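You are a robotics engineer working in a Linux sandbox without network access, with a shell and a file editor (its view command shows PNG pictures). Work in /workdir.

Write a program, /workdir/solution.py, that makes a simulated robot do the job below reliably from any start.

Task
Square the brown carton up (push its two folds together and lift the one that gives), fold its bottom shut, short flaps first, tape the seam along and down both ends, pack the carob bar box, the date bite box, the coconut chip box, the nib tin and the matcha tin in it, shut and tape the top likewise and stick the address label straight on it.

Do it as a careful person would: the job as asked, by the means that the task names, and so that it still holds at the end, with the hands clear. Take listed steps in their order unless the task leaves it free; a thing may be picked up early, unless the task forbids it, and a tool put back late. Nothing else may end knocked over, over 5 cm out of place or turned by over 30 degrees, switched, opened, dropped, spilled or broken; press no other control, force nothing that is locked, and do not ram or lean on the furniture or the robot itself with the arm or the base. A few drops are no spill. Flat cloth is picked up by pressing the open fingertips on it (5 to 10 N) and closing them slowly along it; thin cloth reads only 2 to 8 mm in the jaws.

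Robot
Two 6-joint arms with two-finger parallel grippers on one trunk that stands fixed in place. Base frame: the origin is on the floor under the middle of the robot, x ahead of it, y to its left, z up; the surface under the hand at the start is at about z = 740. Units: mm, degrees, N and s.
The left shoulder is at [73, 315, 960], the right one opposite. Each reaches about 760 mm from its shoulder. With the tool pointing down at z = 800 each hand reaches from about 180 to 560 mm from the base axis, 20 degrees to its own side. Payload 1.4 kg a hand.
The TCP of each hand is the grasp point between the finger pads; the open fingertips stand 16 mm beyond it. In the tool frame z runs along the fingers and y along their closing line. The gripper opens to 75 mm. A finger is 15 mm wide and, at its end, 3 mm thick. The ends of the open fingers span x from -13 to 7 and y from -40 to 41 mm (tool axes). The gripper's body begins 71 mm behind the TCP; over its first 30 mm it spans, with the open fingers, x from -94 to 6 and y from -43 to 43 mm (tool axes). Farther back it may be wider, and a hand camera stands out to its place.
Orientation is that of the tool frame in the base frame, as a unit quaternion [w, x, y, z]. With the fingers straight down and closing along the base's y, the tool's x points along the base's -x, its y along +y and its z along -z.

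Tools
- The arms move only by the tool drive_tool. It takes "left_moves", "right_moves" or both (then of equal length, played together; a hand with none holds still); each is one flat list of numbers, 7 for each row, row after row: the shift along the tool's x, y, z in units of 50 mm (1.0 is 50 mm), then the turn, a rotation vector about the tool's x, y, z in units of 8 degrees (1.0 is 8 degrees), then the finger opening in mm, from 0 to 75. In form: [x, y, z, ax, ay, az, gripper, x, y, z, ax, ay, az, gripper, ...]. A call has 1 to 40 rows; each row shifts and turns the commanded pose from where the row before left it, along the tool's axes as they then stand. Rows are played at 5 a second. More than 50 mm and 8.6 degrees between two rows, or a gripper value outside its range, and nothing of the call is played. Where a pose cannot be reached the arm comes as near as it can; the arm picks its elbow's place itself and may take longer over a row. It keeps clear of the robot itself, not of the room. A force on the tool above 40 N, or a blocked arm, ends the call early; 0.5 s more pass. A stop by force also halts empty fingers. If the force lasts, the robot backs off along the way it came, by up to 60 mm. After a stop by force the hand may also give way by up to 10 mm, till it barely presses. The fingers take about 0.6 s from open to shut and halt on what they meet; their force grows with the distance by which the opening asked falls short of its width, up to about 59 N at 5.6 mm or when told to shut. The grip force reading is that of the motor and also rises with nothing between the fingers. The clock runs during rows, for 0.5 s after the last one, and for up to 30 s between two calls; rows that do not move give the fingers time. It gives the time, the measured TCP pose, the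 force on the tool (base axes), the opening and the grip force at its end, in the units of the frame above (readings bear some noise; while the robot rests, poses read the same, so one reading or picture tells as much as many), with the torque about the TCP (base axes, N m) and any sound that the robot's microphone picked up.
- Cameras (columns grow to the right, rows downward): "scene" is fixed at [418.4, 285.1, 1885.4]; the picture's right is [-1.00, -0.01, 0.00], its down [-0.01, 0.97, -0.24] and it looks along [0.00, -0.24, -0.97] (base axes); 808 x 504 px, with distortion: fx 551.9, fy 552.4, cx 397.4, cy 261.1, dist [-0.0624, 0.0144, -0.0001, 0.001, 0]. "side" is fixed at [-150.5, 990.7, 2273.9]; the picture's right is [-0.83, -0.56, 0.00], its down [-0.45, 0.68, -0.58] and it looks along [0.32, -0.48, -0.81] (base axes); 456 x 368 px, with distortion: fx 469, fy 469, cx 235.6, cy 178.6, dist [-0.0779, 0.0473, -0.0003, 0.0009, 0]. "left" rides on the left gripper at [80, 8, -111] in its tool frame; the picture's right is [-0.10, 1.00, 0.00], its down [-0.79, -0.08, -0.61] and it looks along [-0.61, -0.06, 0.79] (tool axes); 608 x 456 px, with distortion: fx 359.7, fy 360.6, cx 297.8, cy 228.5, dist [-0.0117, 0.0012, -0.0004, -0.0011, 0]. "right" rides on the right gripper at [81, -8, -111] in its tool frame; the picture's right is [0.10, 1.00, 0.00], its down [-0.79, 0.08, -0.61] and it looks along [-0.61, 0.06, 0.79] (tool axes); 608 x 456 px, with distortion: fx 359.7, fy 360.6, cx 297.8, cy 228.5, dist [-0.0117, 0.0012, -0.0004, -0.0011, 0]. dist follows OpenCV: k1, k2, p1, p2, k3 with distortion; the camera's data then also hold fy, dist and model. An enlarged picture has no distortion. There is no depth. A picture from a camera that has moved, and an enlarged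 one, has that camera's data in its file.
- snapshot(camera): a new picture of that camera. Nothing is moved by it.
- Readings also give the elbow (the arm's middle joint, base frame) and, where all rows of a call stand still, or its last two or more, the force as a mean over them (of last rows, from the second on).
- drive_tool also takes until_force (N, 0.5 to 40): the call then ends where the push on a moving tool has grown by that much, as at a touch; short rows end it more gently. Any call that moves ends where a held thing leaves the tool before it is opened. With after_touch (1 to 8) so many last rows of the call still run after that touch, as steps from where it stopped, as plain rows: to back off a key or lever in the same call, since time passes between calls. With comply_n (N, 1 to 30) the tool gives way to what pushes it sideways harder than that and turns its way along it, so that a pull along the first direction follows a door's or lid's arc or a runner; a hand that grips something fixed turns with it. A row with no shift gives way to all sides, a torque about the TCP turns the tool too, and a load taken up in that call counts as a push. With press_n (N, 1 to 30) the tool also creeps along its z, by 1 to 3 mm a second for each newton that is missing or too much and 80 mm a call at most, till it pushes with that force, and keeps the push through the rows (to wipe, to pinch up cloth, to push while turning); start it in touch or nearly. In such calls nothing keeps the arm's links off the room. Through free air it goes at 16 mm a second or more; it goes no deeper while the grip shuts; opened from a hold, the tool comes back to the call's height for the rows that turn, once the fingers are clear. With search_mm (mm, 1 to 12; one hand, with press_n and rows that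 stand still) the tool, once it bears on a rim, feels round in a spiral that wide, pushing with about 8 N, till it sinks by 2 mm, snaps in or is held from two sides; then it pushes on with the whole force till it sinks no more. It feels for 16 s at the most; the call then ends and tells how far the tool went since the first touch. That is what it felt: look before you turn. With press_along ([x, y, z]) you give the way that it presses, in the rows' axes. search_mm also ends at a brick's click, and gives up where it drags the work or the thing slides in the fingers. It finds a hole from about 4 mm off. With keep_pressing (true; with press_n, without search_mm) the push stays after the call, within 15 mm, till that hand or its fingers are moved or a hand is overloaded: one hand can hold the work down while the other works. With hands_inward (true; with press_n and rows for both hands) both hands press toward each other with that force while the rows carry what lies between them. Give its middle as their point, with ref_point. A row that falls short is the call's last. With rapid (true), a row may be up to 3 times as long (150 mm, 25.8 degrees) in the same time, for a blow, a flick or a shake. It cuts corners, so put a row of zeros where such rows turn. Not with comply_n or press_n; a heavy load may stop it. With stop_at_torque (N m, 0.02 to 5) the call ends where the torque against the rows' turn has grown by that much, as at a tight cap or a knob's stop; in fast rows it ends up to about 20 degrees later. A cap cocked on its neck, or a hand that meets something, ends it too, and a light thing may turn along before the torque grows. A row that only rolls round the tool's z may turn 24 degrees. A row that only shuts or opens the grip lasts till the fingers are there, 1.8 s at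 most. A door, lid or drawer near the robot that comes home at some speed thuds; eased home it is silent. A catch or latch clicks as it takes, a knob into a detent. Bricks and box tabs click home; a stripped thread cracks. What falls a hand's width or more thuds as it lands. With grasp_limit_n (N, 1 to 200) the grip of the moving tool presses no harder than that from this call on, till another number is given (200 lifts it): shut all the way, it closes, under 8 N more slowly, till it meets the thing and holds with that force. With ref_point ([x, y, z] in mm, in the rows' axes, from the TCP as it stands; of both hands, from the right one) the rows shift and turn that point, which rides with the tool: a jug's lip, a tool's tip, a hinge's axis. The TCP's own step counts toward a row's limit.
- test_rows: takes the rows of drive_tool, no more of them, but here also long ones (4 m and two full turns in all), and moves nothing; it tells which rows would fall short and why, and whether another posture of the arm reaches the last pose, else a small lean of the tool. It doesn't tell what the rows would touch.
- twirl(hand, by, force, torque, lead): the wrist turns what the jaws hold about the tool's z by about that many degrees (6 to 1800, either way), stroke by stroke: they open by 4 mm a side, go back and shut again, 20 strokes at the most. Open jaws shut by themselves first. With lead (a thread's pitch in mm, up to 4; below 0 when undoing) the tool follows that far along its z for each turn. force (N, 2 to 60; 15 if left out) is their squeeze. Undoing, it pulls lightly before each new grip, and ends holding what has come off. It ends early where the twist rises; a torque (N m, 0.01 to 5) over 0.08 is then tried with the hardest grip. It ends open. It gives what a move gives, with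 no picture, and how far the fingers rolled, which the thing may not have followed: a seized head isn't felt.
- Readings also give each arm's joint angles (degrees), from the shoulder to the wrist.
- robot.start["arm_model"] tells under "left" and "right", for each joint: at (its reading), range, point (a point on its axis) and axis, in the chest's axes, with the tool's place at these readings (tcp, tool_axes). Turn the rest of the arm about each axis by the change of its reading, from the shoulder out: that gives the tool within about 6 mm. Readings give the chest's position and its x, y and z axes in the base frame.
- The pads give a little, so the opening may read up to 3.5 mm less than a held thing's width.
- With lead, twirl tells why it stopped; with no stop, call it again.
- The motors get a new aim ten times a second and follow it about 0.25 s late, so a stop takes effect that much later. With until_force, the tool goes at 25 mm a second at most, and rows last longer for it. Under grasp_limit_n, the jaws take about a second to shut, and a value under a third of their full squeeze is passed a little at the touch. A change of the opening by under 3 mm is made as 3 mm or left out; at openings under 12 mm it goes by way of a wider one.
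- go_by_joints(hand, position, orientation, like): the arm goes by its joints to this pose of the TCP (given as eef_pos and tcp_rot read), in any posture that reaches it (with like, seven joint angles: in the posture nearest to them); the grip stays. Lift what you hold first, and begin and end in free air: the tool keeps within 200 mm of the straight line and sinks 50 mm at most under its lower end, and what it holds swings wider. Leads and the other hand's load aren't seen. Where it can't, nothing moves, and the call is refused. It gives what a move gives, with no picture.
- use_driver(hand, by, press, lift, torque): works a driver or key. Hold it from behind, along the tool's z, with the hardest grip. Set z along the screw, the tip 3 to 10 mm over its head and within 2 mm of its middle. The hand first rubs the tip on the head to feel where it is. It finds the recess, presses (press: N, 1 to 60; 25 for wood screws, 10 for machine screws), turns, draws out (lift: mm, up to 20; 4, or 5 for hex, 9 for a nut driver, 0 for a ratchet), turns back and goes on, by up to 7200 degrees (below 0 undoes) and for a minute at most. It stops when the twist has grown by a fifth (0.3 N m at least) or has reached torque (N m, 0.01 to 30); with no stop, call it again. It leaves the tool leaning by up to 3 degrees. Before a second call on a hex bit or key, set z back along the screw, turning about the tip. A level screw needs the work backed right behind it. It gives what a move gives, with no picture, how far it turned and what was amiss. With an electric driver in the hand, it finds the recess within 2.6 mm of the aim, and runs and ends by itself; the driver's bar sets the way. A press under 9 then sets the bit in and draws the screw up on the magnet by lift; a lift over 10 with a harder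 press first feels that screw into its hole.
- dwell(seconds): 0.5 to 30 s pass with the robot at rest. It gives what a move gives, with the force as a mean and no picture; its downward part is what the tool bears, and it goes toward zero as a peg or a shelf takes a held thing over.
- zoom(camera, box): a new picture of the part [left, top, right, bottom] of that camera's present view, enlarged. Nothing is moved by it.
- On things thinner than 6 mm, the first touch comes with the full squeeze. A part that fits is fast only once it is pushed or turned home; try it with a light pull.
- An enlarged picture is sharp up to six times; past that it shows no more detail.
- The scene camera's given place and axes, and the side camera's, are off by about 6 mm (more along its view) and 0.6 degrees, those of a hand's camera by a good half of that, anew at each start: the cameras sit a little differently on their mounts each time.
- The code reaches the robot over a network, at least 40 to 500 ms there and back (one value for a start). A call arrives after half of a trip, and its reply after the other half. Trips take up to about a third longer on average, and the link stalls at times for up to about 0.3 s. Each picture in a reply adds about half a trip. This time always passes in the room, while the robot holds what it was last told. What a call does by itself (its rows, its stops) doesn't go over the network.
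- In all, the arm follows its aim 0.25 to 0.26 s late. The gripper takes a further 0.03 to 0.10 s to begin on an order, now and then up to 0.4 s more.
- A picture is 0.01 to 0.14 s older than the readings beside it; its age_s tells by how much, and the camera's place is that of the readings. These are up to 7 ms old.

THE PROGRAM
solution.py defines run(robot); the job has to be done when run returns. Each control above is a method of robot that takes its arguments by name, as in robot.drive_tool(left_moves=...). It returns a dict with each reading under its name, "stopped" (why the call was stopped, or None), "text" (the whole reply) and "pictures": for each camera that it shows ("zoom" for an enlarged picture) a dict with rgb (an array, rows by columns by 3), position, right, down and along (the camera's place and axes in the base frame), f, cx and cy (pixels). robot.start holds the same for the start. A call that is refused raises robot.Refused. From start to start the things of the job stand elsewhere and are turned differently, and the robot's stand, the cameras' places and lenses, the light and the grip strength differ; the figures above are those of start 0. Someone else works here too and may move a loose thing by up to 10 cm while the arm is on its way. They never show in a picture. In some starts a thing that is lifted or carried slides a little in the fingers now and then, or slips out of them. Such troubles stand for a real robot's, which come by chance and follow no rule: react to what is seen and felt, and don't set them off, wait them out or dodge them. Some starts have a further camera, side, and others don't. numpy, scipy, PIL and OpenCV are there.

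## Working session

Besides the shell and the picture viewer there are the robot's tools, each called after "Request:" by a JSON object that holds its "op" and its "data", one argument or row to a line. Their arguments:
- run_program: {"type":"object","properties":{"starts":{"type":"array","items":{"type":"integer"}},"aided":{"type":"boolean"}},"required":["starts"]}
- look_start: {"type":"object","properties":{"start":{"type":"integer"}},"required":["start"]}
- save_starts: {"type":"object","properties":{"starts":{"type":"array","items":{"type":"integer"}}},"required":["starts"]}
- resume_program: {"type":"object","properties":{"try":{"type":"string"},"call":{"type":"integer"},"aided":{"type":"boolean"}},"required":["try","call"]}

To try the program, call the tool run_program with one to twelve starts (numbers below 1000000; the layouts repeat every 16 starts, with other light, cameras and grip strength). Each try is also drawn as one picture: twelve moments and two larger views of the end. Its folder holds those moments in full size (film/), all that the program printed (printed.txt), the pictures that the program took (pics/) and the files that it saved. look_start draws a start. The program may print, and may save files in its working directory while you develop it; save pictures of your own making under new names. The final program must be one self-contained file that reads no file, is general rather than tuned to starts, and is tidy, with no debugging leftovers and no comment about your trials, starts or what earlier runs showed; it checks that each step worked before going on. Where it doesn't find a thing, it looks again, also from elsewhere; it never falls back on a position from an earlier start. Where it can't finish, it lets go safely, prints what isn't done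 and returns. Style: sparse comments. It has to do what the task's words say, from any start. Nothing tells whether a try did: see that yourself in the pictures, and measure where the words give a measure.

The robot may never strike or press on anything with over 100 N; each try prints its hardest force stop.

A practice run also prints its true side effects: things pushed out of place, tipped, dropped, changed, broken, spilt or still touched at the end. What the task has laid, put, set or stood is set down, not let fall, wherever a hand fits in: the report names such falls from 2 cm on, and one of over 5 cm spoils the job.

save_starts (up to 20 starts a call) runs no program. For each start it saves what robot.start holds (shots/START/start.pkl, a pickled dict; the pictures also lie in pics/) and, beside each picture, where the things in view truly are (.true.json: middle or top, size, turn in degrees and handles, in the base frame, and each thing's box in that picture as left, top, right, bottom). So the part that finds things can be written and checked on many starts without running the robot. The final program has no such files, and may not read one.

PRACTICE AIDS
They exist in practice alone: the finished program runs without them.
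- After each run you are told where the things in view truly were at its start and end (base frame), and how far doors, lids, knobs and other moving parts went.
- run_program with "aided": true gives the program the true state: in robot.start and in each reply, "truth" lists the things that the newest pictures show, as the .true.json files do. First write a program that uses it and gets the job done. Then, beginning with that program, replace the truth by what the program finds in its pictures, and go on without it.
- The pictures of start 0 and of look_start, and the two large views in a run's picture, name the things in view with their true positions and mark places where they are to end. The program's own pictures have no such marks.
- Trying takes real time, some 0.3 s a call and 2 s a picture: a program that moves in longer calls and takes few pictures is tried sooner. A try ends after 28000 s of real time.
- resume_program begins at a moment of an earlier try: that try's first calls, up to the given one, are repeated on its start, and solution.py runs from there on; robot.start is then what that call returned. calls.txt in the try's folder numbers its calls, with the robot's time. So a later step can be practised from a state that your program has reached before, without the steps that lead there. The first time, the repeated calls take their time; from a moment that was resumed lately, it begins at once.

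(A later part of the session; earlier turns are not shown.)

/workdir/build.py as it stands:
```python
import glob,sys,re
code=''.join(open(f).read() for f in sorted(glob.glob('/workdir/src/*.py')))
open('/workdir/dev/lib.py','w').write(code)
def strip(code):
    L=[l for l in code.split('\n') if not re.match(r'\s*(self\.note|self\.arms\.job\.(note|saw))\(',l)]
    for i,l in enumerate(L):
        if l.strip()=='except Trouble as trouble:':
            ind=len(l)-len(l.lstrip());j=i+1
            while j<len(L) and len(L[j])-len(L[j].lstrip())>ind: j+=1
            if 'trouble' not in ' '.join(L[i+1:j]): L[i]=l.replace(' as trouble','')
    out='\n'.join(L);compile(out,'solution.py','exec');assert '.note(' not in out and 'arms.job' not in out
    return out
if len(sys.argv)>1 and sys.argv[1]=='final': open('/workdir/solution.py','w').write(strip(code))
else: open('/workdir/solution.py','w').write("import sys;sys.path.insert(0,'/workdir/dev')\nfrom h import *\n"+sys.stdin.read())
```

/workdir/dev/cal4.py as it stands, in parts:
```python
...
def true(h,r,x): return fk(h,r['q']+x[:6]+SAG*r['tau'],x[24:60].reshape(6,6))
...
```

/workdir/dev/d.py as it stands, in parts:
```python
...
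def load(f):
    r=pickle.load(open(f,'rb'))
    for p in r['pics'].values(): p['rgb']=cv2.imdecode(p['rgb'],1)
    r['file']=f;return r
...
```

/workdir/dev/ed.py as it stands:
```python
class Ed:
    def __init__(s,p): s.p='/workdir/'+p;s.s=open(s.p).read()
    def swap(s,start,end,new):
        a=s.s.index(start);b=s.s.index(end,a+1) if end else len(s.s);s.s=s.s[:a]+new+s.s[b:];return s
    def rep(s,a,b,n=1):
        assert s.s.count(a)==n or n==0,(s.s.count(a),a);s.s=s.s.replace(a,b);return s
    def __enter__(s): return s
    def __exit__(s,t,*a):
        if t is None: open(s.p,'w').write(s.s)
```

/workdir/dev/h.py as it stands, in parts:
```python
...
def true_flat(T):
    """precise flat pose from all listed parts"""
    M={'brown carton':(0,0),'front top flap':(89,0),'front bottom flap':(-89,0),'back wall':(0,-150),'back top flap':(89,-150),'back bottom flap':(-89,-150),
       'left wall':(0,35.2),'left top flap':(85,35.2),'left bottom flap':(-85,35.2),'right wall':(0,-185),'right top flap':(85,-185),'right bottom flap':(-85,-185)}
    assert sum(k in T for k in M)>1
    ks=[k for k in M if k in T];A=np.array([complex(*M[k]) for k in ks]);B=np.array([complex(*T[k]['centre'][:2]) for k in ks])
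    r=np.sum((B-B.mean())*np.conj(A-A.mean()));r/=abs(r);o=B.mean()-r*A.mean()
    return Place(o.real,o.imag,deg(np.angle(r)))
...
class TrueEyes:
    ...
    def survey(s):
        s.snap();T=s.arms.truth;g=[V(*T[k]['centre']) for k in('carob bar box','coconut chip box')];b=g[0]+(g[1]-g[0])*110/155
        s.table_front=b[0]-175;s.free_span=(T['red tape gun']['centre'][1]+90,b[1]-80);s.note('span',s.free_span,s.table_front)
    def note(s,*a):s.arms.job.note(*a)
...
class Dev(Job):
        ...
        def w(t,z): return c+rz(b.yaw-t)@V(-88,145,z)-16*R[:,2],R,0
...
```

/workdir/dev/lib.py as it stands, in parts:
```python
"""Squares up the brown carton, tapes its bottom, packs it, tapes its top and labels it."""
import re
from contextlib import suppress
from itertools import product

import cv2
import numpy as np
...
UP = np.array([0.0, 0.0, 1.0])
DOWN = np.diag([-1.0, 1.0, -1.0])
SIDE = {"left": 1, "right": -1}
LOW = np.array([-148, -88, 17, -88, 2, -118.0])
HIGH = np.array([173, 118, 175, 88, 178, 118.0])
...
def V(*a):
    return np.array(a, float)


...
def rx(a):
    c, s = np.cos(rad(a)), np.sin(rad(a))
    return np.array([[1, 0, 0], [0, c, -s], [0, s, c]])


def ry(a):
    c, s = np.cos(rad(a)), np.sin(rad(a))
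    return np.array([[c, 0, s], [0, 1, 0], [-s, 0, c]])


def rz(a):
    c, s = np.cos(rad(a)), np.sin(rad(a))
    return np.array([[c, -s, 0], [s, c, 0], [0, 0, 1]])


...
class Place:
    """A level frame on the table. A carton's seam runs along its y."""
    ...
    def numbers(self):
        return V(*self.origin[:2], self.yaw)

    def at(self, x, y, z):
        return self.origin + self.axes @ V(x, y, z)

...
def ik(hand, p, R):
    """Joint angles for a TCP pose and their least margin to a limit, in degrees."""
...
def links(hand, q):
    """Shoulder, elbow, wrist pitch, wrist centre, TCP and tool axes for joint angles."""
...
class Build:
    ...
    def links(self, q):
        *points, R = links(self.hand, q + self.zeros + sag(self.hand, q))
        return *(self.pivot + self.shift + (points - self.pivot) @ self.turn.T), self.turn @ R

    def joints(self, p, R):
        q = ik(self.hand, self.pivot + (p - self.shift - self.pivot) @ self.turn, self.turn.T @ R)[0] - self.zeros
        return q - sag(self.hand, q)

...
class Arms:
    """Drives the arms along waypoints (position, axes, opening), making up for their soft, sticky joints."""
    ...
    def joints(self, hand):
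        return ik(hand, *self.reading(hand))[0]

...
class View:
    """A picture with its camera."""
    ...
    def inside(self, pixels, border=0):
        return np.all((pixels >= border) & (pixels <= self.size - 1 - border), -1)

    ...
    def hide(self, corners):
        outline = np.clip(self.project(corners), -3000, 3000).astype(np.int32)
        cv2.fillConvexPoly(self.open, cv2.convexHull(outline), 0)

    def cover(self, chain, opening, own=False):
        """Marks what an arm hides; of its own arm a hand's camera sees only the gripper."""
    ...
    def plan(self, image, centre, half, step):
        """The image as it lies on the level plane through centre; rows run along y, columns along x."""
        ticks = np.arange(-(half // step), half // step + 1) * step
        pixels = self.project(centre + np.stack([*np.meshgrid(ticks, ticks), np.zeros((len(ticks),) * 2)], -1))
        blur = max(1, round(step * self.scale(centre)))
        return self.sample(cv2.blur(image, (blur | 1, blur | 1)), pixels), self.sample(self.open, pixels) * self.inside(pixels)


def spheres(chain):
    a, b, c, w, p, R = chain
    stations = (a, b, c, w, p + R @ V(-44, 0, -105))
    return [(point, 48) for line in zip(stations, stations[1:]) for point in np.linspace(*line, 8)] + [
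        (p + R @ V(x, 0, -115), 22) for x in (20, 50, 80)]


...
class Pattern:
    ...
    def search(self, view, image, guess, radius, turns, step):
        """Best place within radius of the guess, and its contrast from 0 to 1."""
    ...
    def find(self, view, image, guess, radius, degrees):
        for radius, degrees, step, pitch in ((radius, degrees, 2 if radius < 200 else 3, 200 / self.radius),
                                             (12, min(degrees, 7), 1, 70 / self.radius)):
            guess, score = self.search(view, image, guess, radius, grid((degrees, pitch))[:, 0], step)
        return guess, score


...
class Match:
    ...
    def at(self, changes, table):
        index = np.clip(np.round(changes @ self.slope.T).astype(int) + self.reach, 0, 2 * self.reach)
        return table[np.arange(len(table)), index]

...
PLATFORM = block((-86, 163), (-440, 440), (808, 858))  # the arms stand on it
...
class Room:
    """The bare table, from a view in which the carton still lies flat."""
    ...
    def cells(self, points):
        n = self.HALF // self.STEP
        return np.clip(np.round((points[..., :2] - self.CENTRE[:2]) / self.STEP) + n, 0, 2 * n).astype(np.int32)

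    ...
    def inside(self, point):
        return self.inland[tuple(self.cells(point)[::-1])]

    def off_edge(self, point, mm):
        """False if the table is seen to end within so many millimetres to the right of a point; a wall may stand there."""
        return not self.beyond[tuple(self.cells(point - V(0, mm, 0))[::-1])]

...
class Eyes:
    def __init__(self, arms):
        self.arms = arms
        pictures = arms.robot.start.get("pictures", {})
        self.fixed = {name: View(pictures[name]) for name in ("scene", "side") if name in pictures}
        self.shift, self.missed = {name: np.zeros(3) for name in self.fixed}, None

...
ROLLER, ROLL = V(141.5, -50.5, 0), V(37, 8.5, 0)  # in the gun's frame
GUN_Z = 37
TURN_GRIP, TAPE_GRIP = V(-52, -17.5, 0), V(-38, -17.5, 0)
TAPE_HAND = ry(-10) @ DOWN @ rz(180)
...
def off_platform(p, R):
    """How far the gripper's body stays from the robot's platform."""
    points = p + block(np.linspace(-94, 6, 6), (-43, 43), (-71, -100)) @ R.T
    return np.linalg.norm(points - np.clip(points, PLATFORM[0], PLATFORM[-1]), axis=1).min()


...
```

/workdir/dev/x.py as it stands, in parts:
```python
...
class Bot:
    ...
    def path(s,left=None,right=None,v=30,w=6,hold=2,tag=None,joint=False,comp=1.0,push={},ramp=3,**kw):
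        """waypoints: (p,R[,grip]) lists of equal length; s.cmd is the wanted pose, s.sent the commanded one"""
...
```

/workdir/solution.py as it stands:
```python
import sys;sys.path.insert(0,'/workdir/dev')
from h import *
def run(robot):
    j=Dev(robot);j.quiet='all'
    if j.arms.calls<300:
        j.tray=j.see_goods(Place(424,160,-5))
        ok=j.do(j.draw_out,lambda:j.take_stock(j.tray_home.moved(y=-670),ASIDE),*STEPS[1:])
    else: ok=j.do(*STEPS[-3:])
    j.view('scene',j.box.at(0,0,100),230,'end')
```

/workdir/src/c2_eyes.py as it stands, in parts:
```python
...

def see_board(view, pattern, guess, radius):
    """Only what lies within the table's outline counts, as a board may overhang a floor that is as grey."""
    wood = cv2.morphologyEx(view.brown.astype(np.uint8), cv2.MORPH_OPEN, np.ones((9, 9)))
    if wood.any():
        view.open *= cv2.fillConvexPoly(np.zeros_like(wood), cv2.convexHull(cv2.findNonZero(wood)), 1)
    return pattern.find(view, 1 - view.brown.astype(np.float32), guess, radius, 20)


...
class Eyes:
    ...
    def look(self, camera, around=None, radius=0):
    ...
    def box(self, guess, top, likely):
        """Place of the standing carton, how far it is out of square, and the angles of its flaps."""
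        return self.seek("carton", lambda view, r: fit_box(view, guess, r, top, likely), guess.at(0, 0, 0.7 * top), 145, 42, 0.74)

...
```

View /workdir/runs/157_start27/film.png

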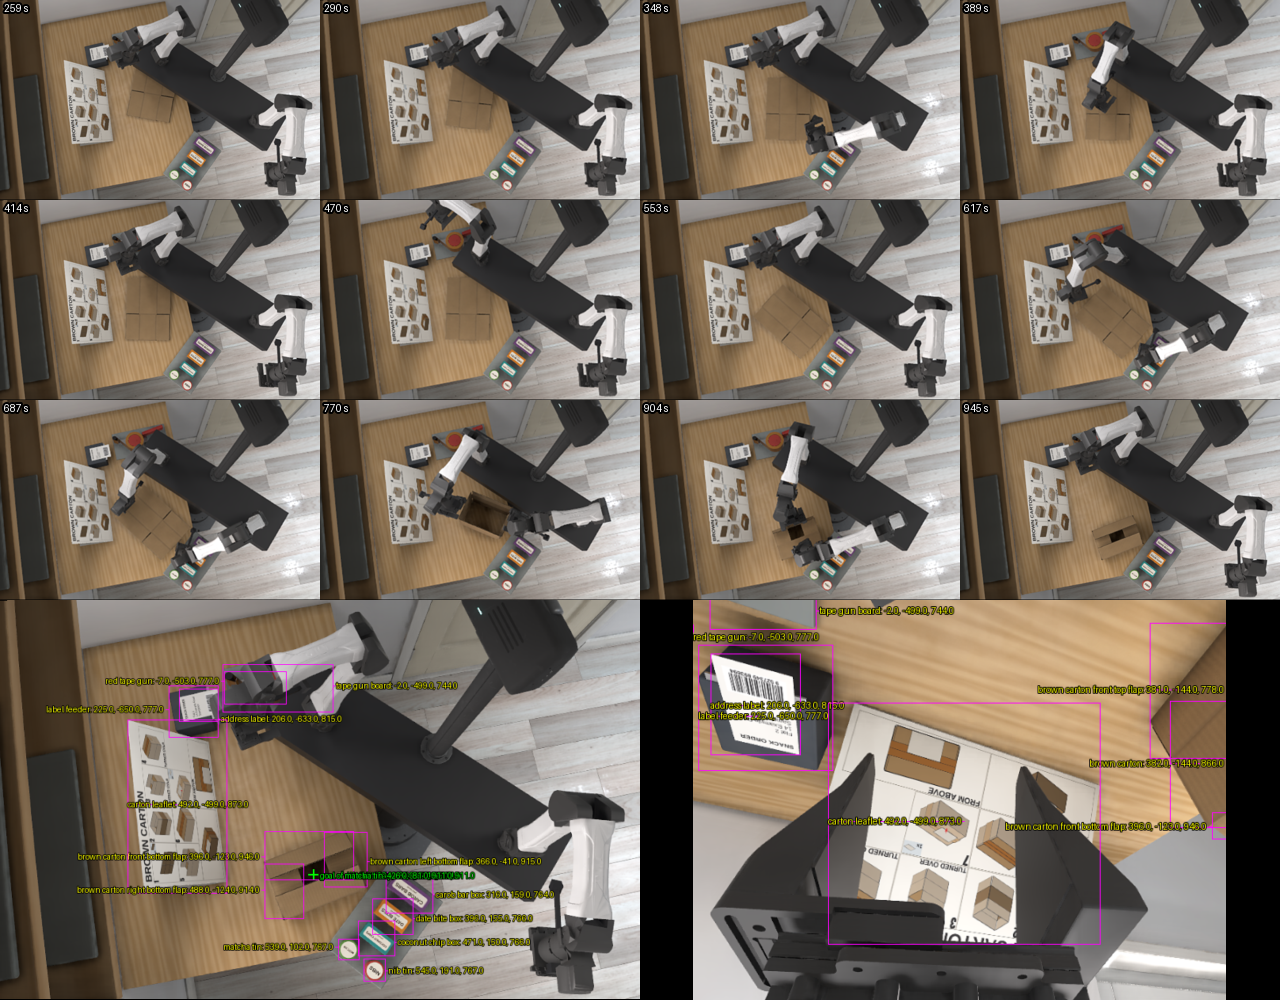

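```bash
cd /workdir && grep -v ' fold \|##\|build' runs/157_start27/log.txt | cut -c1-130 | tail -62 | grep -v "saw .* \(box\|tin\) "; grep -n "^class Room" -A72 src/c2_eyes.py
```

```text
#176 saw flat carton scene 264,-231,-66 0.79 err 0,0,0
#183 slide lag 11,4,4
#189 saw flat carton scene 313,-211,-62 0.77 err 0,0,0
#196 slide lag -1,-2,4
#202 saw flat carton scene 373,-180,-57 0.78 err -1,0,0
== draw_out done #202 t316
#250 saw flat carton scene 373,-180,-57 0.79 err -1,0,0
#252 MISSED tape gun scene 159,-393,-90 0.27 err 167,105,-57
#253 MISSED tape gun scene 159,-393,-90 0.27 err 167,105,-57
#254 MISSED tape gun side -347,-165,45 0.31 err -339,333,78
#258 saw tape gun hand -2,-504,-34 0.81 err 6,-6,-1
#259 MISSED tape gun scene -30,-547,-35 0.25 err -22,-49,-2
#260 MISSED tape gun scene -11,-558,-34 0.26 err -3,-60,-1
#261 MISSED tape gun side 14,-621,-61 0.16 err 22,-123,-28
#265 saw tape gun hand -5,-498,-33 0.76 err 3,0,0
#266 saw address label scene 207,-625,-42 0.66 err 1,3,0
#267 saw address label scene 207,-625,-42 0.66 err 1,3,0
#268 MISSED address label side 208,-622,-43 0.58 err 2,6,-1
#272 saw address label hand 208,-630,-43 0.73 err 2,-2,-1
#273 saw address label scene 207,-625,-42 0.74 err 1,3,0
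#273 places 325,-100,13 428,-90,53 264,418,1020 199,-380,1020
== <lambda> done #273 t494
#273 slide 364,-110,-17
#280 slide lag 3,-2,-1 8,2,-2
#286 saw flat carton scene 366,-109,-21 0.81 err -1,0,0
#286 slide 370,-89,-5
#293 slide lag 1,-3,-1 7,1,-2
#299 saw flat carton scene 371,-89,-7 0.81 err -1,0,0
#305 folds 1,2 -4,112,1 2,-257,6
#306 squeezed -5,110,2 14,-253,16 1,22,10 -2,-20,-2
#310 lag 20,55,-15
#319 saw flat carton scene 367,-84,-7 0.81 err -1,0,0
#325 folds 1,2 -4,113,1 -2,-257,5
#326 STOP stopped in row 7 (left hand): the force on the tool passed its limit at 40 N (the readings are from after the stop); the
#328 FAILED raise_fold stopped in row 7 (left hand): the force on the tool passed its limit at 40 N (the readings
#336 saw flat carton scene 344,-88,-17 0.80 err -1,0,0
#336 slide 368,-85,-5
#343 slide lag -4,-3,0 7,3,-2
#349 saw flat carton scene 372,-85,-8 0.81 err -1,0,0
#355 folds 1,3 -5,113,1 1,-258,4
#356 squeezed -7,112,2 -4,-253,11 0,26,15 -4,-25,-3
#360 lag 3,11,-4
#363 over -6,118,1 -12,-57,103
#370 saw opened carton scene 363,-98,-10 90 0.83 err -1,1,0 true l92 b0 - l1 r0
== square done #370 t732
#374 flap 3
#382 saw carton scene 312,-103,11 -1 3,0,3,-1 0.87 err 0,1,1 true l89 b2 f0 l0 r0
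== stand done #382 t762
#382 !! reach right -5 341,-248,1036 3,6,85,93,63,-99
#397 !! reach right -3 335,-216,1039 10,5,86,91,63,-92
#402 saw carton scene 316,-107,14 -2 1,2,55,53 0.89 err -2,-2,1 true l89 b2 f0 l53 r52
#411 flap 3
#426 saw carton scene 421,-79,55 -1 29,0,90,91 0.91 err -2,-1,1 true l89 b29 f-1 l82 r86
#430 !! reach left 0 464,-6,1035 29,48,28,77,65,6
#457 !! reach left -2 461,-10,1042 29,51,21,81,65,6
#462 saw carton scene 424,-78,55 -1 53,42,92,85 0.87 err -2,-1,1 true l89 b52 f41 l88 r88
== fold_flaps done #462 t920
#463 MISSED tape gun scene -31,-546,-35 0.25 err -23,-48,-2
#464 MISSED tape gun scene -14,-558,-35 0.26 err -6,-60,-2
#465 MISSED tape gun side 15,-618,-65 0.16 err 23,-120,-32
#469 saw tape gun hand -2,-503,-34 0.80 err 6,-5,-1
#469 FAILED END the tape gun lies out of reach ['tape', 'take_gun', 'handy_place']
284:class Room:
285-    """The bare table, from a view in which the carton still lies flat."""
286-    CENTRE, HALF, STEP = V(450, -100, TABLE + 3), 700, 3
287-
288-    def __init__(self, view, flat):
289-        brown, known = view.plan(view.brown.astype(np.float32), self.CENTRE, self.HALF, self.STEP)
290-        bare = ((brown > 0.5) & (known > 0.5)).astype(np.uint8)
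291-        carton = cv2.fillConvexPoly(np.zeros_like(bare), cv2.convexHull(self.cells(flat.origin + FLAT_ENDS[:, 0] @ flat.axes.T)), 1)
292-        carton = cv2.dilate(carton, np.ones((3, 3)))
293-        parts = ndimage.label(cv2.morphologyEx(bare | carton, cv2.MORPH_OPEN, np.ones((4, 4))))[0]
294-        bare = parts == parts[tuple(self.cells(flat.origin)[::-1])]
295-        wood = cv2.morphologyEx((bare & (carton == 0)).astype(np.uint8), cv2.MORPH_OPEN, np.ones((4, 4)))
296-        table = cv2.fillConvexPoly(np.zeros_like(carton), cv2.convexHull(cv2.findNonZero(wood)), 1)
297-        self.inland = (ndimage.distance_transform_edt(table) - ndimage.distance_transform_edt(1 - table)) * self.STEP
298-        self.beyond = ndimage.binary_opening((table == 0) & (known > 0.5), np.ones((6, 6)))
299-        taken = ndimage.binary_opening(~bare & (self.inland > 12) & (known > 0.5), np.ones((5, 5)))
300-        self.space = (ndimage.distance_transform_edt(~taken) - ndimage.distance_transform_edt(taken)) * self.STEP
301-
302-    def cells(self, points):
303-        n = self.HALF // self.STEP
304-        return np.clip(np.round((points[..., :2] - self.CENTRE[:2]) / self.STEP) + n, 0, 2 * n).astype(np.int32)
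305-
306-    def least(self, chart, places, points):
307-        """Least value of the chart under the points, for each place (x, y, yaw)."""
308-        x, y, yaw = np.moveaxis(places[..., None], -2, 0)
309-        spots = x + 1j * y + np.exp(1j * rad(yaw)) * (points @ [1, 1j])
310-        cells = self.cells(np.stack([spots.real, spots.imag], -1))
311-        return chart[cells[..., 1], cells[..., 0]].min(-1)
312-
313-    def inside(self, point):
314-        return self.inland[tuple(self.cells(point)[::-1])]
315-
316-    def off_edge(self, point, mm):
317-        """False if the table is seen to end within so many millimetres to the right of a point; a wall may stand there."""
318-        return not self.beyond[tuple(self.cells(point - V(0, mm, 0))[::-1])]
319-
320-    def slack(self, middles):
321-        """By how many millimetres the flat carton, with its middle at these places, lies well enough to be squared."""
322-        yaw = middles[..., 2]
323-        x, y = middles[..., 0] - 75 * np.sin(rad(yaw)), middles[..., 1] + 75 * np.cos(rad(yaw))
324-        return np.min([self.least(self.space, middles, FLAT_RIM) - 2, self.least(self.space, middles, rim((-12, 12), (-204, 204))) - 5,
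325-                       self.least(self.inland, middles, rim((-60, 60), (-215, 215))),
326-                       x - 358, 450 - x, y + 150, 100 - y, (492 + 1.9 * yaw - x - 0.9 * y) / 1.3,
327-                       3 * (yaw + 10 - np.maximum(y - 30, 0) / 8), 3 * (20 - yaw)], 0)
328-
329-    def next_slide(self, middle):
330-        """End of the next straight slide on the way to a good place; None if there is no way."""
331-        here = middle.numbers()
332-        ticks = [np.arange(low, high, step) + (at - low) % step for low, high, step, at in
333-                 zip((250, -330, -130), (560, 110, 130), (8, 8, 4), here)]
334-        places = np.stack(np.meshgrid(*ticks, indexing="ij"), -1)
335-        slack = np.stack([self.slack(part) for part in places])
336-        clearance = np.stack([self.least(self.space, part, FLAT_RIM) for part in places])
337-        overhang = np.stack([np.maximum(50 - self.least(self.inland, part, np.zeros((1, 2))), 0) for part in places])
338-        toll, cost = 1 + np.maximum(10 - clearance, 0) ** 2 / 12 + overhang, 3 * np.maximum(18 - slack, 0) + 1e4 * (slack < 0)
339-        for _ in range(70):
340-            cost = np.minimum(cost, ndimage.minimum_filter(cost, 3, mode="nearest") + toll)
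341-        at, steps = np.array([np.argmin(np.abs(t - v)) for t, v in zip(ticks, here)]), grid(*[(1, 1)] * 3)
342-        if cost[tuple(at)] > 1e4:
343-            return None
344-        path = []
345-        while not path or cost[path[-1]] < 3 * max(18 - slack[path[-1]], 0) + 1e4 * (slack[path[-1]] < 0):
346-            near = np.clip(at + steps, 0, V(*cost.shape) - 1).astype(int)
347-            at = near[np.argmin(cost[tuple(near.T)] + 0.01 * np.abs(steps).sum(1))]
348-            path.append(tuple(at))
349-        if min(clearance[cell] for cell in path) < min(clearance[path[0]], 0) - 5:
350-            return None
351-        for i, end in reversed(list(enumerate(path))):
352-            allowed = min(8, *(clearance[cell] for cell in path[:i + 1])) - 3
353-            line = np.linspace(here, places[end], 12)[1:]
354-            if i < 2 or (abs(line[-1, 2] - here[2]) <= 40 and self.least(self.space, line, FLAT_RIM).min() >= allowed):
355-                return Place(*places[end])
356-
```

```bash
cd /workdir && python build.py </dev/null && cd dev && cat > p8.py <<'E'
from d import *
from lib import *
import pickle,glob,os
room=pickle.load(open(max(glob.glob('/workdir/rooms/*.pkl'),key=lambda f:0 if 0 else os.path.getmtime(f)),'rb'))[0]
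def clear(p,R):
    c,r=map(np.array,zip(*spheres(links('right',ik('right',p,R)[0]))))
    return (np.linalg.norm(c-np.clip(c,PLATFORM[0],PLATFORM[-1]),axis=1)-r).min()
def at_gun(place,spot,att,up=0): return place.at(*spot+UP*(GUN_Z+up)),place.axes@att
print(LOW,HIGH)
for home in(Place(-7,-503,-33),Place(-33,-600,-17)):
  print('home');
  for lean in(0,10,18,25):
    for pitch in(18,6,-6):
      p,R=at_gun(home,TURN_GRIP,rx(lean)@ry(-pitch)@DOWN);q,m=ik('right',p,R);print(' turn',lean,pitch,q.round(),round(m),round(off_platform(p,R)),round(clear(p,R)))
  for lean in(0,10,18):
    p,R=at_gun(home,TAPE_GRIP,rx(lean)@TAPE_HAND);q,m=ik('right',p,R);print(' tape',lean,q.round(),round(m),round(off_platform(p,R)),round(clear(p,R)))
home=Place(-7,-503,-33)
for turn in(-60,-40,-20,0,20,40,60):
  for sh in(0,30,60):
    place=Place(*(home.at(*ROLL)-rz(home.yaw+turn)@ROLL)[:2]+sh*V(0,-1),home.yaw+turn)
    p,R=at_gun(place,TAPE_GRIP,TAPE_HAND);q,m=ik('right',p,R);print(turn,sh,q.round(),round(m),round(off_platform(p,R)),round(clear(p,R)))
E
python p8.py
```

```text
[-148.  -88.   17.  -88.    2. -118.] [173. 118. 175.  88. 178. 118.]
home
 turn 0 18 [-125.   10.  145.   26.   72.  -92.] 23 0 14
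 turn 0 6 [-116.   11.  145.   24.   84.  -83.] 30 6 19
 turn 0 -6 [-107.   15.  143.   24.   96.  -74.] 32 14 27
 turn 10 18 [-125.   18.  135.   37.   72.  -92.] 23 8 28
 turn 10 6 [-117.   19.  135.   36.   83.  -84.] 31 17 33
 turn 10 -6 [-109.   22.  134.   36.   93.  -76.] 39 25 40
 turn 18 18 [-124.   25.  127.   46.   72.  -91.] 24 17 40
 turn 18 6 [-117.   25.  127.   45.   82.  -84.] 31 26 44
 turn 18 -6 [-110.   28.  126.   45.   92.  -78.] 38 34 51
 turn 25 18 [-124.   31.  120.   54.   73.  -91.] 24 25 49
 turn 25 6 [-117.   32.  120.   53.   82.  -85.] 31 34 54
 turn 25 -6 [-111.   34.  119.   53.   91.  -79.] 35 43 54
 tape 0 [-137.   16.  144.   23.   80.   76.] 11 0 -17
 tape 10 [-136.   22.  134.   35.   82.   78.] 12 0 -2
 tape 18 [-135.   28.  127.   44.   84.   79.] 13 6 10
home
 turn 0 18 [-118.   30.  115.   39.   72. -101.] 17 113 54
 turn 0 6 [-112.   29.  117.   34.   84.  -95.] 23 117 54
 turn 0 -6 [-106.   30.  118.   32.   96.  -89.] 29 121 54
 turn 10 18 [-117.   38.  103.   52.   74. -100.] 18 125 54
 turn 10 6 [-111.   36.  105.   49.   85.  -94.] 24 129 54
 turn 10 -6 [-106.   37.  107.   46.   96.  -89.] 29 133 54
 turn 18 18 [-116.   45.   93.   63.   75.  -99.] 19 136 54
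 turn 18 6 [-111.   43.   95.   60.   85.  -94.] 24 139 54
 turn 18 -6 [-106.   44.   97.   58.   96.  -89.] 29 144 54
 turn 25 18 [-116.   51.   83.   73.   76.  -98.] 15 145 54
 turn 25 6 [-111.   50.   86.   70.   86.  -93.] 18 149 54
 turn 25 -6 [-106.   50.   88.   67.   96.  -89.] 21 153 54
 tape 0 [-126.   34.  112.   37.   81.   71.] 22 112 54
 tape 10 [-124.   41.  101.   51.   83.   73.] 24 123 54
 tape 18 [-123.   47.   91.   61.   85.   74.] 25 133 54
-60 0 [-126.  -24.  178.   17.   85.  147.] -29 0 -33
-60 30 [-117.  -13.  174.   10.   86.  156.] -38 0 -33
-60 60 [-111.   -5.  168.    7.   87.  162.] -44 0 -33
-40 0 [-140.   -6.  168.   14.   81.  113.] 5 0 -33
-40 30 [-131.   -1.  164.   12.   82.  122.] -4 0 -33
-40 60 [-125.    4.  159.   11.   82.  129.] -11 0 -28
-20 0 [-141.    6.  156.   17.   80.   92.] 7 0 -33
-20 30 [-134.   10.  152.   17.   80.   99.] 14 0 -29
-20 60 [-129.   13.  147.   17.   80.  104.] 14 0 -3
0 0 [-137.   16.  144.   23.   80.   76.] 11 0 -17
0 30 [-132.   19.  139.   24.   80.   81.] 16 11 9
0 60 [-128.   22.  133.   26.   80.   85.] 20 35 38
20 0 [-131.   23.  132.   30.   81.   62.] 17 32 28
20 30 [-127.   26.  126.   32.   81.   66.] 21 61 54
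20 60 [-124.   30.  120.   34.   81.   69.] 24 90 54
40 0 [-124.   29.  121.   36.   82.   49.] 24 69 54
40 30 [-121.   33.  114.   39.   82.   52.] 27 99 54
40 60 [-119.   37.  107.   42.   82.   54.] 29 129 54
60 0 [-116.   34.  113.   41.   84.   36.] 32 98 54
60 30 [-114.   38.  105.   45.   84.   38.] 34 128 54
60 60 [-112.   43.   96.   48.   84.   40.] 36 158 54
```

```bash
cd /workdir/dev && cat > p9.py <<'E'
from d import *
from lib import *
import pickle,glob,os,sys
def state(run):
    with open(f'/workdir/runs/{run}/state2.pkl','rb') as fh:
        try:
            while 1:k,v=pickle.load(fh)
        except EOFError:pass
    return pickle.loads(v)[0]
ims=[]
for run,home in(('157_start27',Place(-4,-503,-33)),('158_start30',Place(-33,-606,-17))):
    s=state(run);room=pickle.load(open('/workdir/rooms/%s.pkl'%s['tag'],'rb'))[0]
    im=np.zeros((*room.beyond.shape,3),np.uint8)+120;im[room.inland>0]=(90,160,200);im[room.beyond]=(255,120,0);im[room.space<0]=(0,0,0)
    for turn in(0,20,30,40,60):
        place=Place(*(home.at(*ROLL)-rz(home.yaw+turn)@ROLL)[:2],home.yaw+turn)
        p,R=place.at(*TAPE_GRIP+UP*GUN_Z),place.axes@TAPE_HAND;q=ik('right',p,R)[0];w=links('right',q)[3]
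        print(turn,w.round(),round(off_platform(p,R)),[d for d in range(0,200,10) if not room.off_edge(w,d)][:1],room.inside(w))
        cv2.circle(im,tuple(map(int,room.cells(w))),2,(0,0,255),-1)
    ims.append(im[::-1])
cv2.imwrite('/tmp/o.png',np.hstack(ims))
E
python p9.py
```

```text
0 [-106. -458.  933.] 0 [110] -268.49581002317336
20 [-118. -508.  933.] 32 [50] -292.5423046330223
30 [-117. -534.  933.] 53 [30] -299.0685540139585
40 [-111. -560.  933.] 69 [0] -299.0685540139585
60 [ -88. -606.  933.] 98 [0] -287.4056366879397
0 [-144. -591.  933.] 118 [] -165.10905486980417
20 [-141. -642.  933.] 156 [] -189.76037521042164
30 [-133. -667.  933.] 170 [] -199.4041122946064
40 [-120. -690.  933.] 185 [] -208.96889720721597
60 [ -85. -728.  933.] 212 [] -218.01146758828997
```

View /tmp/o.png

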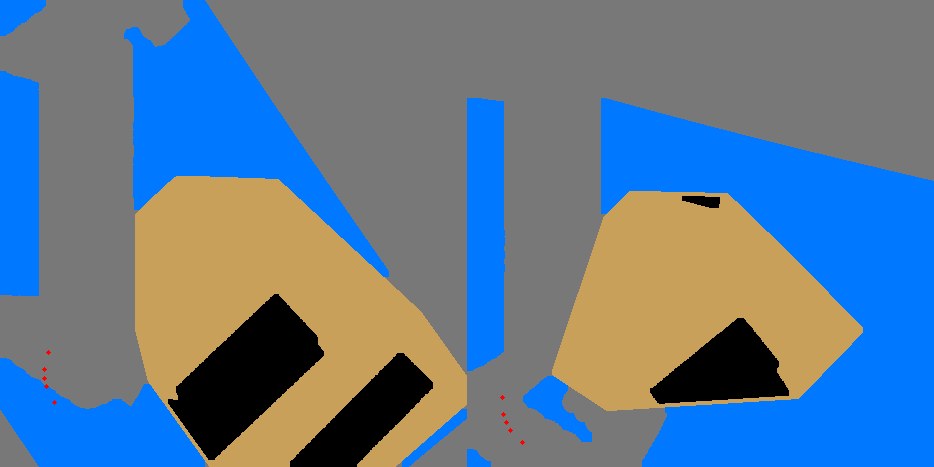

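```bash
cd /workdir/dev && cat > p10.py <<'E'
from d import *
from lib import *
import pickle,glob,os,sys,json
from PIL import Image
def state(run):
    with open(f'{run}/state2.pkl','rb') as fh:
        try:
            while 1:k,v=pickle.load(fh)
        except EOFError:pass
    return pickle.loads(v)[0]
runs={}
for r in sorted(glob.glob('/workdir/runs/1[2-5]*_start*')):
    if os.path.exists(r+'/log.txt') and '== survey done' in open(r+'/log.txt').read(): runs[int(r.split('start')[-1])%16]=r
print(sorted(glob.glob(runs[0]+'/pics/*'))[:3],len(glob.glob(runs[0]+'/pics/*')))
ims=[]
for L,r in sorted(runs.items()):
    try: s=state(r);room=pickle.load(open('/workdir/rooms/%s.pkl'%s['tag'],'rb'))[0];g=s['gun_home']
    except Exception as e: print(L,e);continue
    if not hasattr(room,'beyond'): print(L,'old');continue
    print(L,r[14:],g.numbers().round(),[d for d in range(0,400,10) if not room.off_edge(g.at(-100,0,0),d)][:1])
E
python p10.py
```

```text
['/workdir/runs/132_start32/pics/000_left.json', '/workdir/runs/132_start32/pics/000_left.png', '/workdir/runs/132_start32/pics/000_right.json'] 176
0 old
1 old
2 old
3 old
4 154_start36 [ 468. -495.   -2.] []
5 old
6 old
7 old
8 old
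9 old
10 old
11 154_start27 [   3. -505.  -33.] [130]
12 154_start44 [ 391. -505.    8.] []
13 old
14 154_start30 [ -21. -626.   21.] []
15 old
```

```bash
cd /workdir/dev && ls ../shots | tr '\n' ' '; sed -n 1,86p ../src/c1_view.py
```

```text
0 1 10 11 12 13 14 15 2 27 3 30 4 43 46 5 59 6 62 7 8 9 

class View:
    """A picture with its camera."""

    def __init__(self, picture):
        self.rgb = picture["rgb"]
        self.size = V(*self.rgb.shape[1::-1])
        self.position, self.axes = V(*picture["position"]), V(picture["right"], picture["down"], picture["along"]).T
        self.given = self.position, self.axes
        self.focal, self.centre = V(picture["f"], picture.get("fy") or picture["f"]), V(picture["cx"], picture["cy"])
        self.dist = np.zeros(5) if picture.get("dist") is None else V(*picture["dist"])
        r, g, b = np.log(self.rgb.astype(np.float32) + 6).transpose(2, 0, 1)
        self.colour = np.dstack([(r + g + b) / 3, r - b, 2 * g - r - b])  # brightness, warmth, greenness
        warmth, greenness = cv2.blur(self.colour[..., 1:], (3, 3)).transpose(2, 0, 1)
        brown = (warmth > 0.3) & (np.abs(greenness) < 0.35)
        self.wood = np.median(warmth[brown]) if brown.any() else 0.6
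        self.brown = (warmth > 0.5 * self.wood) & (np.abs(greenness - 0.1) < 0.4)
        grey = cv2.morphologyEx((warmth < 0.5 * self.wood).astype(np.uint8), cv2.MORPH_OPEN, np.ones((13, 13)))
        self.clear = 1 - cv2.dilate(grey, np.ones((9, 9))).astype(np.float32)  # away from grey things
        self.near_brown = cv2.dilate(self.brown.astype(np.float32), np.ones((7, 7)))
        self.open = np.ones_like(self.clear)  # not behind the robot

    def project(self, points):
        d = (np.asarray(points, float) - self.position) @ self.axes
        x, y = np.moveaxis(d[..., :2] / np.maximum(d[..., 2:], 1), -1, 0)
        k1, k2, p1, p2, k3 = self.dist
        r = np.minimum(x * x + y * y, 2)
        g = 1 + r * (k1 + r * (k2 + r * k3))
        return self.centre + self.focal * np.stack([x * g + 2 * p1 * x * y + p2 * (r + 2 * x * x),
                                                    y * g + 2 * p2 * x * y + p1 * (r + 2 * y * y)], -1)

    def rays(self, pixels):
        n = (np.asarray(pixels, float) - self.centre) / self.focal
        n = cv2.undistortPoints(n.reshape(-1, 1, 2), np.eye(3), self.dist).reshape(n.shape)
        return n @ self.axes[:, :2].T + self.axes[:, 2]

    def on_plane(self, pixels, z):
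        d = self.rays(pixels)
        return self.position + d * ((z - self.position[2]) / np.minimum(d[..., 2:], -1e-3))

    def scale(self, point):
        """Pixels to a millimetre."""
        return self.focal[0] / np.maximum((point - self.position) @ self.axes[:, 2], 1)

    def inside(self, pixels, border=0):
        return np.all((pixels >= border) & (pixels <= self.size - 1 - border), -1)

    def sample(self, image, pixels):
        flat = pixels.reshape(len(pixels), -1, 2).astype(np.float32)
        values = cv2.remap(image, flat, None, cv2.INTER_LINEAR, borderMode=cv2.BORDER_REPLICATE)
        return values.reshape(pixels.shape[:-1] + image.shape[2:])

    def hide(self, corners):
        outline = np.clip(self.project(corners), -3000, 3000).astype(np.int32)
        cv2.fillConvexPoly(self.open, cv2.convexHull(outline), 0)

    def cover(self, chain, opening, own=False):
        """Marks what an arm hides; of its own arm a hand's camera sees only the gripper."""
        *points, p, R = chain
        w = opening / 2
        solids = [[(x, s * y, z) for xs, ys, z in (((-9, 8), (w - 1, w + 5), 18), ((-94, 8), (w - 3, w + 30), -68)) for x in xs for y in ys]
                  for s in (1, -1)] + [[(x, y, z) for x in (-94, 10) for y in (-48, 48) for z in (-68, -95)]]
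        for solid in solids:
            corners = p + V(*solid) @ R.T
            if own or self.scale(corners).max() < 5:
                self.hide(corners)
        for centre, radius in [] if own else spheres(chain):
            if self.scale(centre) < 5:
                u, v = np.clip(self.project(centre), -3000, 3000)
                cv2.circle(self.open, (int(u), int(v)), int(radius * self.scale(centre)), 0, -1)
        self.clear *= self.open

    def hue(self, angle, least=0.15):
        """How strongly each pixel has the colour that lies at this angle from warm towards green."""
        along, across = (self.colour[..., 1:] @ rz(angle)[:2, :2].astype(np.float32)).transpose(2, 0, 1)
        return np.clip((along - np.abs(across) - least) / 0.35, 0, 1)

    def plan(self, image, centre, half, step):
        """The image as it lies on the level plane through centre; rows run along y, columns along x."""
        ticks = np.arange(-(half // step), half // step + 1) * step
        pixels = self.project(centre + np.stack([*np.meshgrid(ticks, ticks), np.zeros((len(ticks),) * 2)], -1))
        blur = max(1, round(step * self.scale(centre)))
        return self.sample(cv2.blur(image, (blur | 1, blur | 1)), pixels), self.sample(self.open, pixels) * self.inside(pixels)
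```

```bash
cd /workdir/dev && cat > p11.py <<'E'
from d import *
from lib import *
import pickle,glob,json
from h import true_flat
class R: pass
ims=[]
for n in [*range(16),27,30,43,46,59,62]:
    st=pickle.load(open(f'/workdir/shots/{n}/start.pkl','rb'));r=R();r.start=st;a=Arms(r)
    view=View(st['pictures']['scene']);view.hide(PLATFORM)
    rest=None
    for h in SIDE: view.cover(a.build[h].links(a.joints(h)),75)
    T={}
    for f in glob.glob(f'/workdir/shots/{n}/**/*.true.json',recursive=True):
        d=json.load(open(f));d=d if isinstance(d,list) else d.get('things',d)
        for t in d: T[t['name'].replace('brown carton ','')]=t
    try: flat=true_flat(T)
    except Exception as e: print(n,'noflat');continue
    room=Room(view,flat)
    brown,known=view.plan(view.brown.astype(np.float32),room.CENTRE,room.HALF,room.STEP)
    wood=cv2.morphologyEx(((brown>.5)&(known>.5)).astype(np.uint8),cv2.MORPH_OPEN,np.ones((8,8)))
    hull=cv2.fillConvexPoly(np.zeros_like(wood),cv2.convexHull(cv2.findNonZero(wood)),1)
    b2=room.beyond&(hull==0)
    g=T.get('red tape gun') or T.get('tape gun board');g=V(*g['centre']) if g else V(-7,-503,0) if n%16==11 else V(-33,-600,0)
    def first(b,x): return ([d for d in range(0,300,10) if b[tuple(room.cells(g+V(x,-d,0))[::-1])]]+[999])[0]
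    print(n,g[:2],[first(room.beyond,x) for x in(-150,-50,50)],[first(b2,x) for x in(-150,-50,50)])
E
python p11.py
```

```text
0 [ -33. -600.] [0, 999, 30] [0, 999, 30]
1 [ -33. -600.] [0, 0, 0] [0, 0, 0]
2 [ -33. -600.] [999, 999, 50] [999, 999, 50]
3 [ -33. -600.] [999, 999, 0] [999, 999, 0]
4 [ -33. -600.] [999, 999, 999] [999, 999, 999]
5 [ -33. -600.] [0, 0, 0] [0, 0, 0]
6 [ -33. -600.] [999, 999, 999] [999, 999, 999]
7 [ -33. -600.] [0, 0, 70] [0, 0, 70]
8 [ -33. -600.] [0, 0, 0] [0, 0, 0]
9 [ -33. -600.] [0, 0, 70] [0, 0, 70]
10 [ -33. -600.] [80, 0, 0] [80, 0, 0]
11 [  -7. -503.] [50, 0, 30] [190, 290, 999]
12 [ -33. -600.] [999, 999, 999] [999, 999, 999]
13 [ -33. -600.] [999, 999, 999] [999, 999, 999]
14 [ -33. -600.] [0, 90, 110] [150, 999, 999]
15 [ -33. -600.] [0, 0, 0] [0, 0, 0]
27 [  -7. -503.] [0, 10, 40] [180, 280, 999]
30 [ -33. -600.] [110, 110, 90] [110, 999, 999]
43 [  -7. -503.] [0, 10, 240] [190, 280, 290]
46 [ -33. -600.] [0, 0, 0] [110, 999, 999]
59 [  -7. -503.] [0, 100, 110] [190, 290, 999]
62 [ -33. -600.] [0, 0, 0] [130, 999, 999]
```

```bash
cd /workdir/dev && python - <<'E'
s=open('p11.py').read()
s=s.replace("    g=T.get(","""    import re
    G=[re.search(r'saw tape gun \\w+ (-?\\d+),(-?\\d+)',open(f).read()) for f in sorted(glob.glob('/workdir/runs/1[2-5]*/log.txt')) if int(f.split('start')[-1].split('/')[0])%16==n%16 and 'survey done' in open(f).read()]
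    G=[g for g in G if g]
    if G: T['red tape gun']=dict(centre=[int(G[0][1]),int(G[0][2]),0])
    g=T.get(""")
open('p11.py','w').write(s)
E
python p11.py | head -16
```

```text
0 [ 463. -344.] [250, 250, 250] [250, 250, 250]
1 [ 388. -322.] [0, 999, 250] [999, 999, 250]
2 [ 511. -343.] [200, 200, 200] [200, 200, 200]
3 [ 507. -313.] [230, 230, 230] [230, 230, 230]
4 [ 480. -507.] [999, 999, 999] [999, 999, 999]
5 [ 370. -362.] [250, 250, 999] [250, 250, 999]
6 [ 374. -339.] [190, 190, 200] [200, 200, 200]
7 [ 449. -425.] [210, 210, 210] [210, 210, 210]
8 [ 489. -429.] [230, 999, 999] [230, 999, 999]
9 [ 464. -452.] [200, 200, 200] [200, 200, 210]
10 [ 358. -374.] [50, 50, 0] [270, 270, 270]
11 [   2. -504.] [0, 0, 30] [0, 999, 999]
12 [ 382. -504.] [0, 999, 180] [999, 999, 180]
13 [ 457. -455.] [210, 210, 210] [210, 210, 210]
14 [ -31. -596.] [0, 90, 110] [150, 999, 999]
15 [ 454. -346.] [999, 999, 999] [999, 999, 999]
```

```bash
cd /workdir && python - <<'E'
import sys;sys.path.insert(0,'dev')
from ed import Ed
with Ed('src/c2_eyes.py') as e:
    e.swap("    wood = cv2.morphologyEx(view.brown.astype(np.uint8), cv2.MORPH_OPEN, np.ones((9, 9)))","    return pattern.find(view, 1 - view.brown","    view.open *= hull(view.brown, 9)\n")
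    e.rep("def see_board(",'''def hull(mask, size):
    """The convex hull of those parts of a mask that are at least so wide; everything, if there are none."""
    solid = cv2.morphologyEx(mask.astype(np.uint8), cv2.MORPH_OPEN, np.ones((size, size)))
    return cv2.fillConvexPoly(solid, cv2.convexHull(cv2.findNonZero(solid)), 1) if solid.any() else solid + 1


def see_board(''')
    e.rep("        bare = ((brown > 0.5) & (known > 0.5)).astype(np.uint8)\n","""        bare = ((brown > 0.5) & (known > 0.5)).astype(np.uint8)
        self.beyond = ndimage.binary_opening((hull(bare, 8) == 0) & (known > 0.5), np.ones((6, 6)))
""")
    e.swap("        wood = cv2.morphologyEx((bare & (carton == 0))","        self.inland =","        table = hull(bare & (carton == 0), 4)\n")
    e.rep("        self.beyond = ndimage.binary_opening((table == 0) & (known > 0.5), np.ones((6, 6)))\n","")
E
python build.py <<'E'
def run(robot):
    j=Dev(robot);j.quiet='all'
    b=Room(j.eyes.look('scene'),Place(371,-89,-7)).beyond;j.room.beyond=b;j.room=j.room
    ok=j.do(*STEPS[4:])
    j.view('scene',j.box.at(0,0,100),230,'end')
E
```

```text
(no output)
```

Request:
{"op": "resume_program", "data": {
  "try": "157_start27",
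  "call": 468,
  "aided": true
}}

```text
start 27: the program ran to its end; ended at 1703 s after 335 calls; force stops 1, the hardest at 40 N; side effects: goods board was pushed out of place; picture: runs/159_start27/film.png
truly, at the start (base frame, mm): brown carton middle [265.0, -236.0, 742.0], turned -156.0 degrees; carob bar box middle [357.0, 47.0, 764.0], turned -134.0 degrees; brown carton inside top [247.0, -195.0, 818.0], turned -156.0 degrees; date bite box middle [414.0, -9.0, 766.0], turned -134.0 degrees; coconut chip box middle [468.0, -62.0, 766.0], turned -134.0 degrees; nib tin middle [551.0, -80.0, 767.0], turned -134.0 degrees; matcha tin middle [488.0, -144.0, 767.0], turned -134.0 degrees; address label middle [206.0, -633.0, 815.0], turned -132.0 degrees; brown carton left top flap middle [331.0, -300.0, 748.0], turned to 0.0 degrees (shut 90.0, open 0.0); brown carton front top flap middle [301.0, -317.0, 742.0], turned to 0.0 degrees (shut 90.0, open 0.0); brown carton back top flap middle [164.0, -378.0, 751.0], turned to 0.0 degrees (shut 90.0, open 0.0); brown carton left wall middle [297.0, -222.0, 748.0], turned to 2.0 degrees (shut 90.0, open 0.0); brown carton back wall middle [128.0, -297.0, 751.0], turned to 178.0 degrees (shut 90.0, open 0.0); carton leaflet middle [492.0, -499.0, 873.0], turned -137.0 degrees; brown carton left bottom flap middle [263.0, -144.0, 748.0], turned to 0.0 degrees (shut 90.0, open 0.0); brown carton front bottom flap middle [229.0, -155.0, 742.0], turned to 0.0 degrees (shut 90.0, open 0.0)
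truly, at the end (base frame, mm): brown carton middle [369.0, -150.0, 792.0], turned 142.0 degrees; carob bar box middle [458.0, -75.0, 762.0], turned -37.0 degrees; brown carton inside top [416.0, -89.0, 748.0], turned 142.0 degrees; date bite box middle [415.0, -131.0, 764.0], turned -38.0 degrees; coconut chip box middle [408.0, -131.0, 800.0], turned -39.0 degrees; nib tin middle [477.0, -89.0, 799.0], turned -116.0 degrees; matcha tin middle [435.0, -56.0, 796.0], turned -109.0 degrees; address label middle [206.0, -633.0, 815.0], turned -132.0 degrees; red tape gun middle [-17.0, -514.0, 777.0], turned -9.0 degrees; brown carton front top flap middle [385.0, -130.0, 871.0], turned to 43.3 degrees (shut 90.0, open 0.0); tape gun board middle [-2.0, -499.0, 744.0], turned -133.0 degrees; label feeder middle [225.0, -650.0, 777.0], turned -132.0 degrees; carton leaflet middle [492.0, -499.0, 873.0], turned -137.0 degrees; snack board middle [426.0, 153.0, 744.0], turned -93.0 degrees; brown carton left top flap middle [474.0, -134.0, 841.0], turned to 86.8 degrees (shut 90.0, open 0.0); brown carton right top flap middle [358.0, -44.0, 841.0], turned to 87.1 degrees (shut 90.0, open 0.0)
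truly, parts that move: brown carton left top flap turns from 90 (shut) to 0 (open) degrees: 0 at the start, -0.5 to 96.7 on the way, 86.8 at the end; brown carton front top flap turns from 90 (shut) to 0 (open) degrees: 0 at the start, -11.9 to 84.4 on the way, 43.3 at the end; brown carton back top flap turns from 90 (shut) to 0 (open) degrees: 0 at the start, -0.8 to 90.3 on the way, 50.2 at the end; brown carton left wall turns from 90 (shut) to 0 (open) degrees: 2 at the start, 2 to 135 on the way, 89.7 at the end; brown carton back wall turns from 90 (shut) to 0 (open) degrees: 178 at the start, 45 to 178 on the way, 90.3 at the end; brown carton left bottom flap turns from 90 (shut) to 0 (open) degrees: 0 at the start, 0 to 103.6 on the way, 89.7 at the end; brown carton front bottom flap turns from 90 (shut) to 0 (open) degrees: 0 at the start, -9.8 to 90.3 on the way, 90 at the end; brown carton back bottom flap turns from 90 (shut) to 0 (open) degrees: 0 at the start, -31 to 90.3 on the way, 90 at the end
resumed at 468 err 5.5
#801 FAILED END the flaps would not stay folded ['fold_flaps']
```

```bash
cd /workdir && grep -v ' fold \|roll\|MISSED tape' runs/159_start27/log.txt | cut -c1-150 | grep -v "saw .* \(box\|tin\) \|below\|stow" | tail -62
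```

```text
#476 saw tape gun hand -2,-503,-33 0.79 err 6,-5,0
#481 ## right hand out of reach, approached as far as the arm can: row 4 (row 4: the arm would meet the robot's body; short by 7.0 mm and 0.0 degrees)
#483 ## right hand out of reach, approached as far as the arm can: row 1 (row 1: the arm would meet the robot's body; short by 6.0 mm and 0.0 degrees)
#485 handle 22
#501 saw tape gun hand -12,-518,-9 0.78 err 5,-4,0
#508 saw tape gun hand -15,-515,-9 0.86 err 2,-1,0
#514 handle 22
#524 shut 1,56,-3
#587 saw tape gun hand -16,-510,-8 0.86 err 2,-1,1
#588 saw shut carton scene 424,-79,55 1 0.87
== tape done #588 t1227
#605 !! reach left 2 510,33,976 16,58,32,71,32,-24
#610 saw carton scene 409,-73,59 0 3,1,-1,4 0.96 err 0,-1,0 true l90 b0 f1 l1 r0
== turn_over done #610 t1272
#614 flap 3
#621 saw carton scene 330,-95,13 1 4,0,4,-1 0.89 err 1,3,0 true l90 b1 f1 l1 r0
#629 carob bar box 49
#631 !! reach left -12 336,-116,971 57,61,15,91,85,-20
#638 !! reach left -9 336,-116,961 57,62,15,90,85,-20
#649 date bite box 48
#651 !! reach left -12 336,-116,971 57,61,15,91,85,-20
#658 !! reach left -9 336,-116,961 57,62,15,90,85,-20
#669 coconut chip box 44
#671 !! reach left -12 336,-116,971 57,61,15,91,85,-20
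#678 !! reach left -9 336,-116,961 57,62,15,90,85,-20
#689 nib tin 52
#691 !! reach left -12 336,-116,971 57,61,15,91,85,-20
#698 !! reach left -9 336,-116,961 57,62,15,90,85,-20
#709 matcha tin 52
#711 !! reach left -12 336,-116,971 57,61,15,91,85,-20
#713 !! reach left 0 342,-98,891 57,63,29,82,93,-20
#718 !! reach left -9 336,-116,961 57,62,15,90,85,-20
#722 saw carton scene 332,-94,13 0 3,0,3,-3 0.89 err 1,3,0 true l90 b-1 f1 l0 -
== pack done #722 t1535
#742 saw carton scene 328,-99,13 0 -1,3,54,50 0.93 err -3,-1,0 true l90 b-1 f1 l49 r52
#751 flap 3
#766 saw carton scene 413,-85,53 0 29,-1,92,89 0.89 err -2,-1,0 true - b29 f-1 l84 r85
#801 saw carton scene 413,-85,53 0 52,44,6,4 0.85 err -2,0,0 true l90 b50 f43 l87 r87
#801 FAILED END the flaps would not stay folded ['fold_flaps']
```

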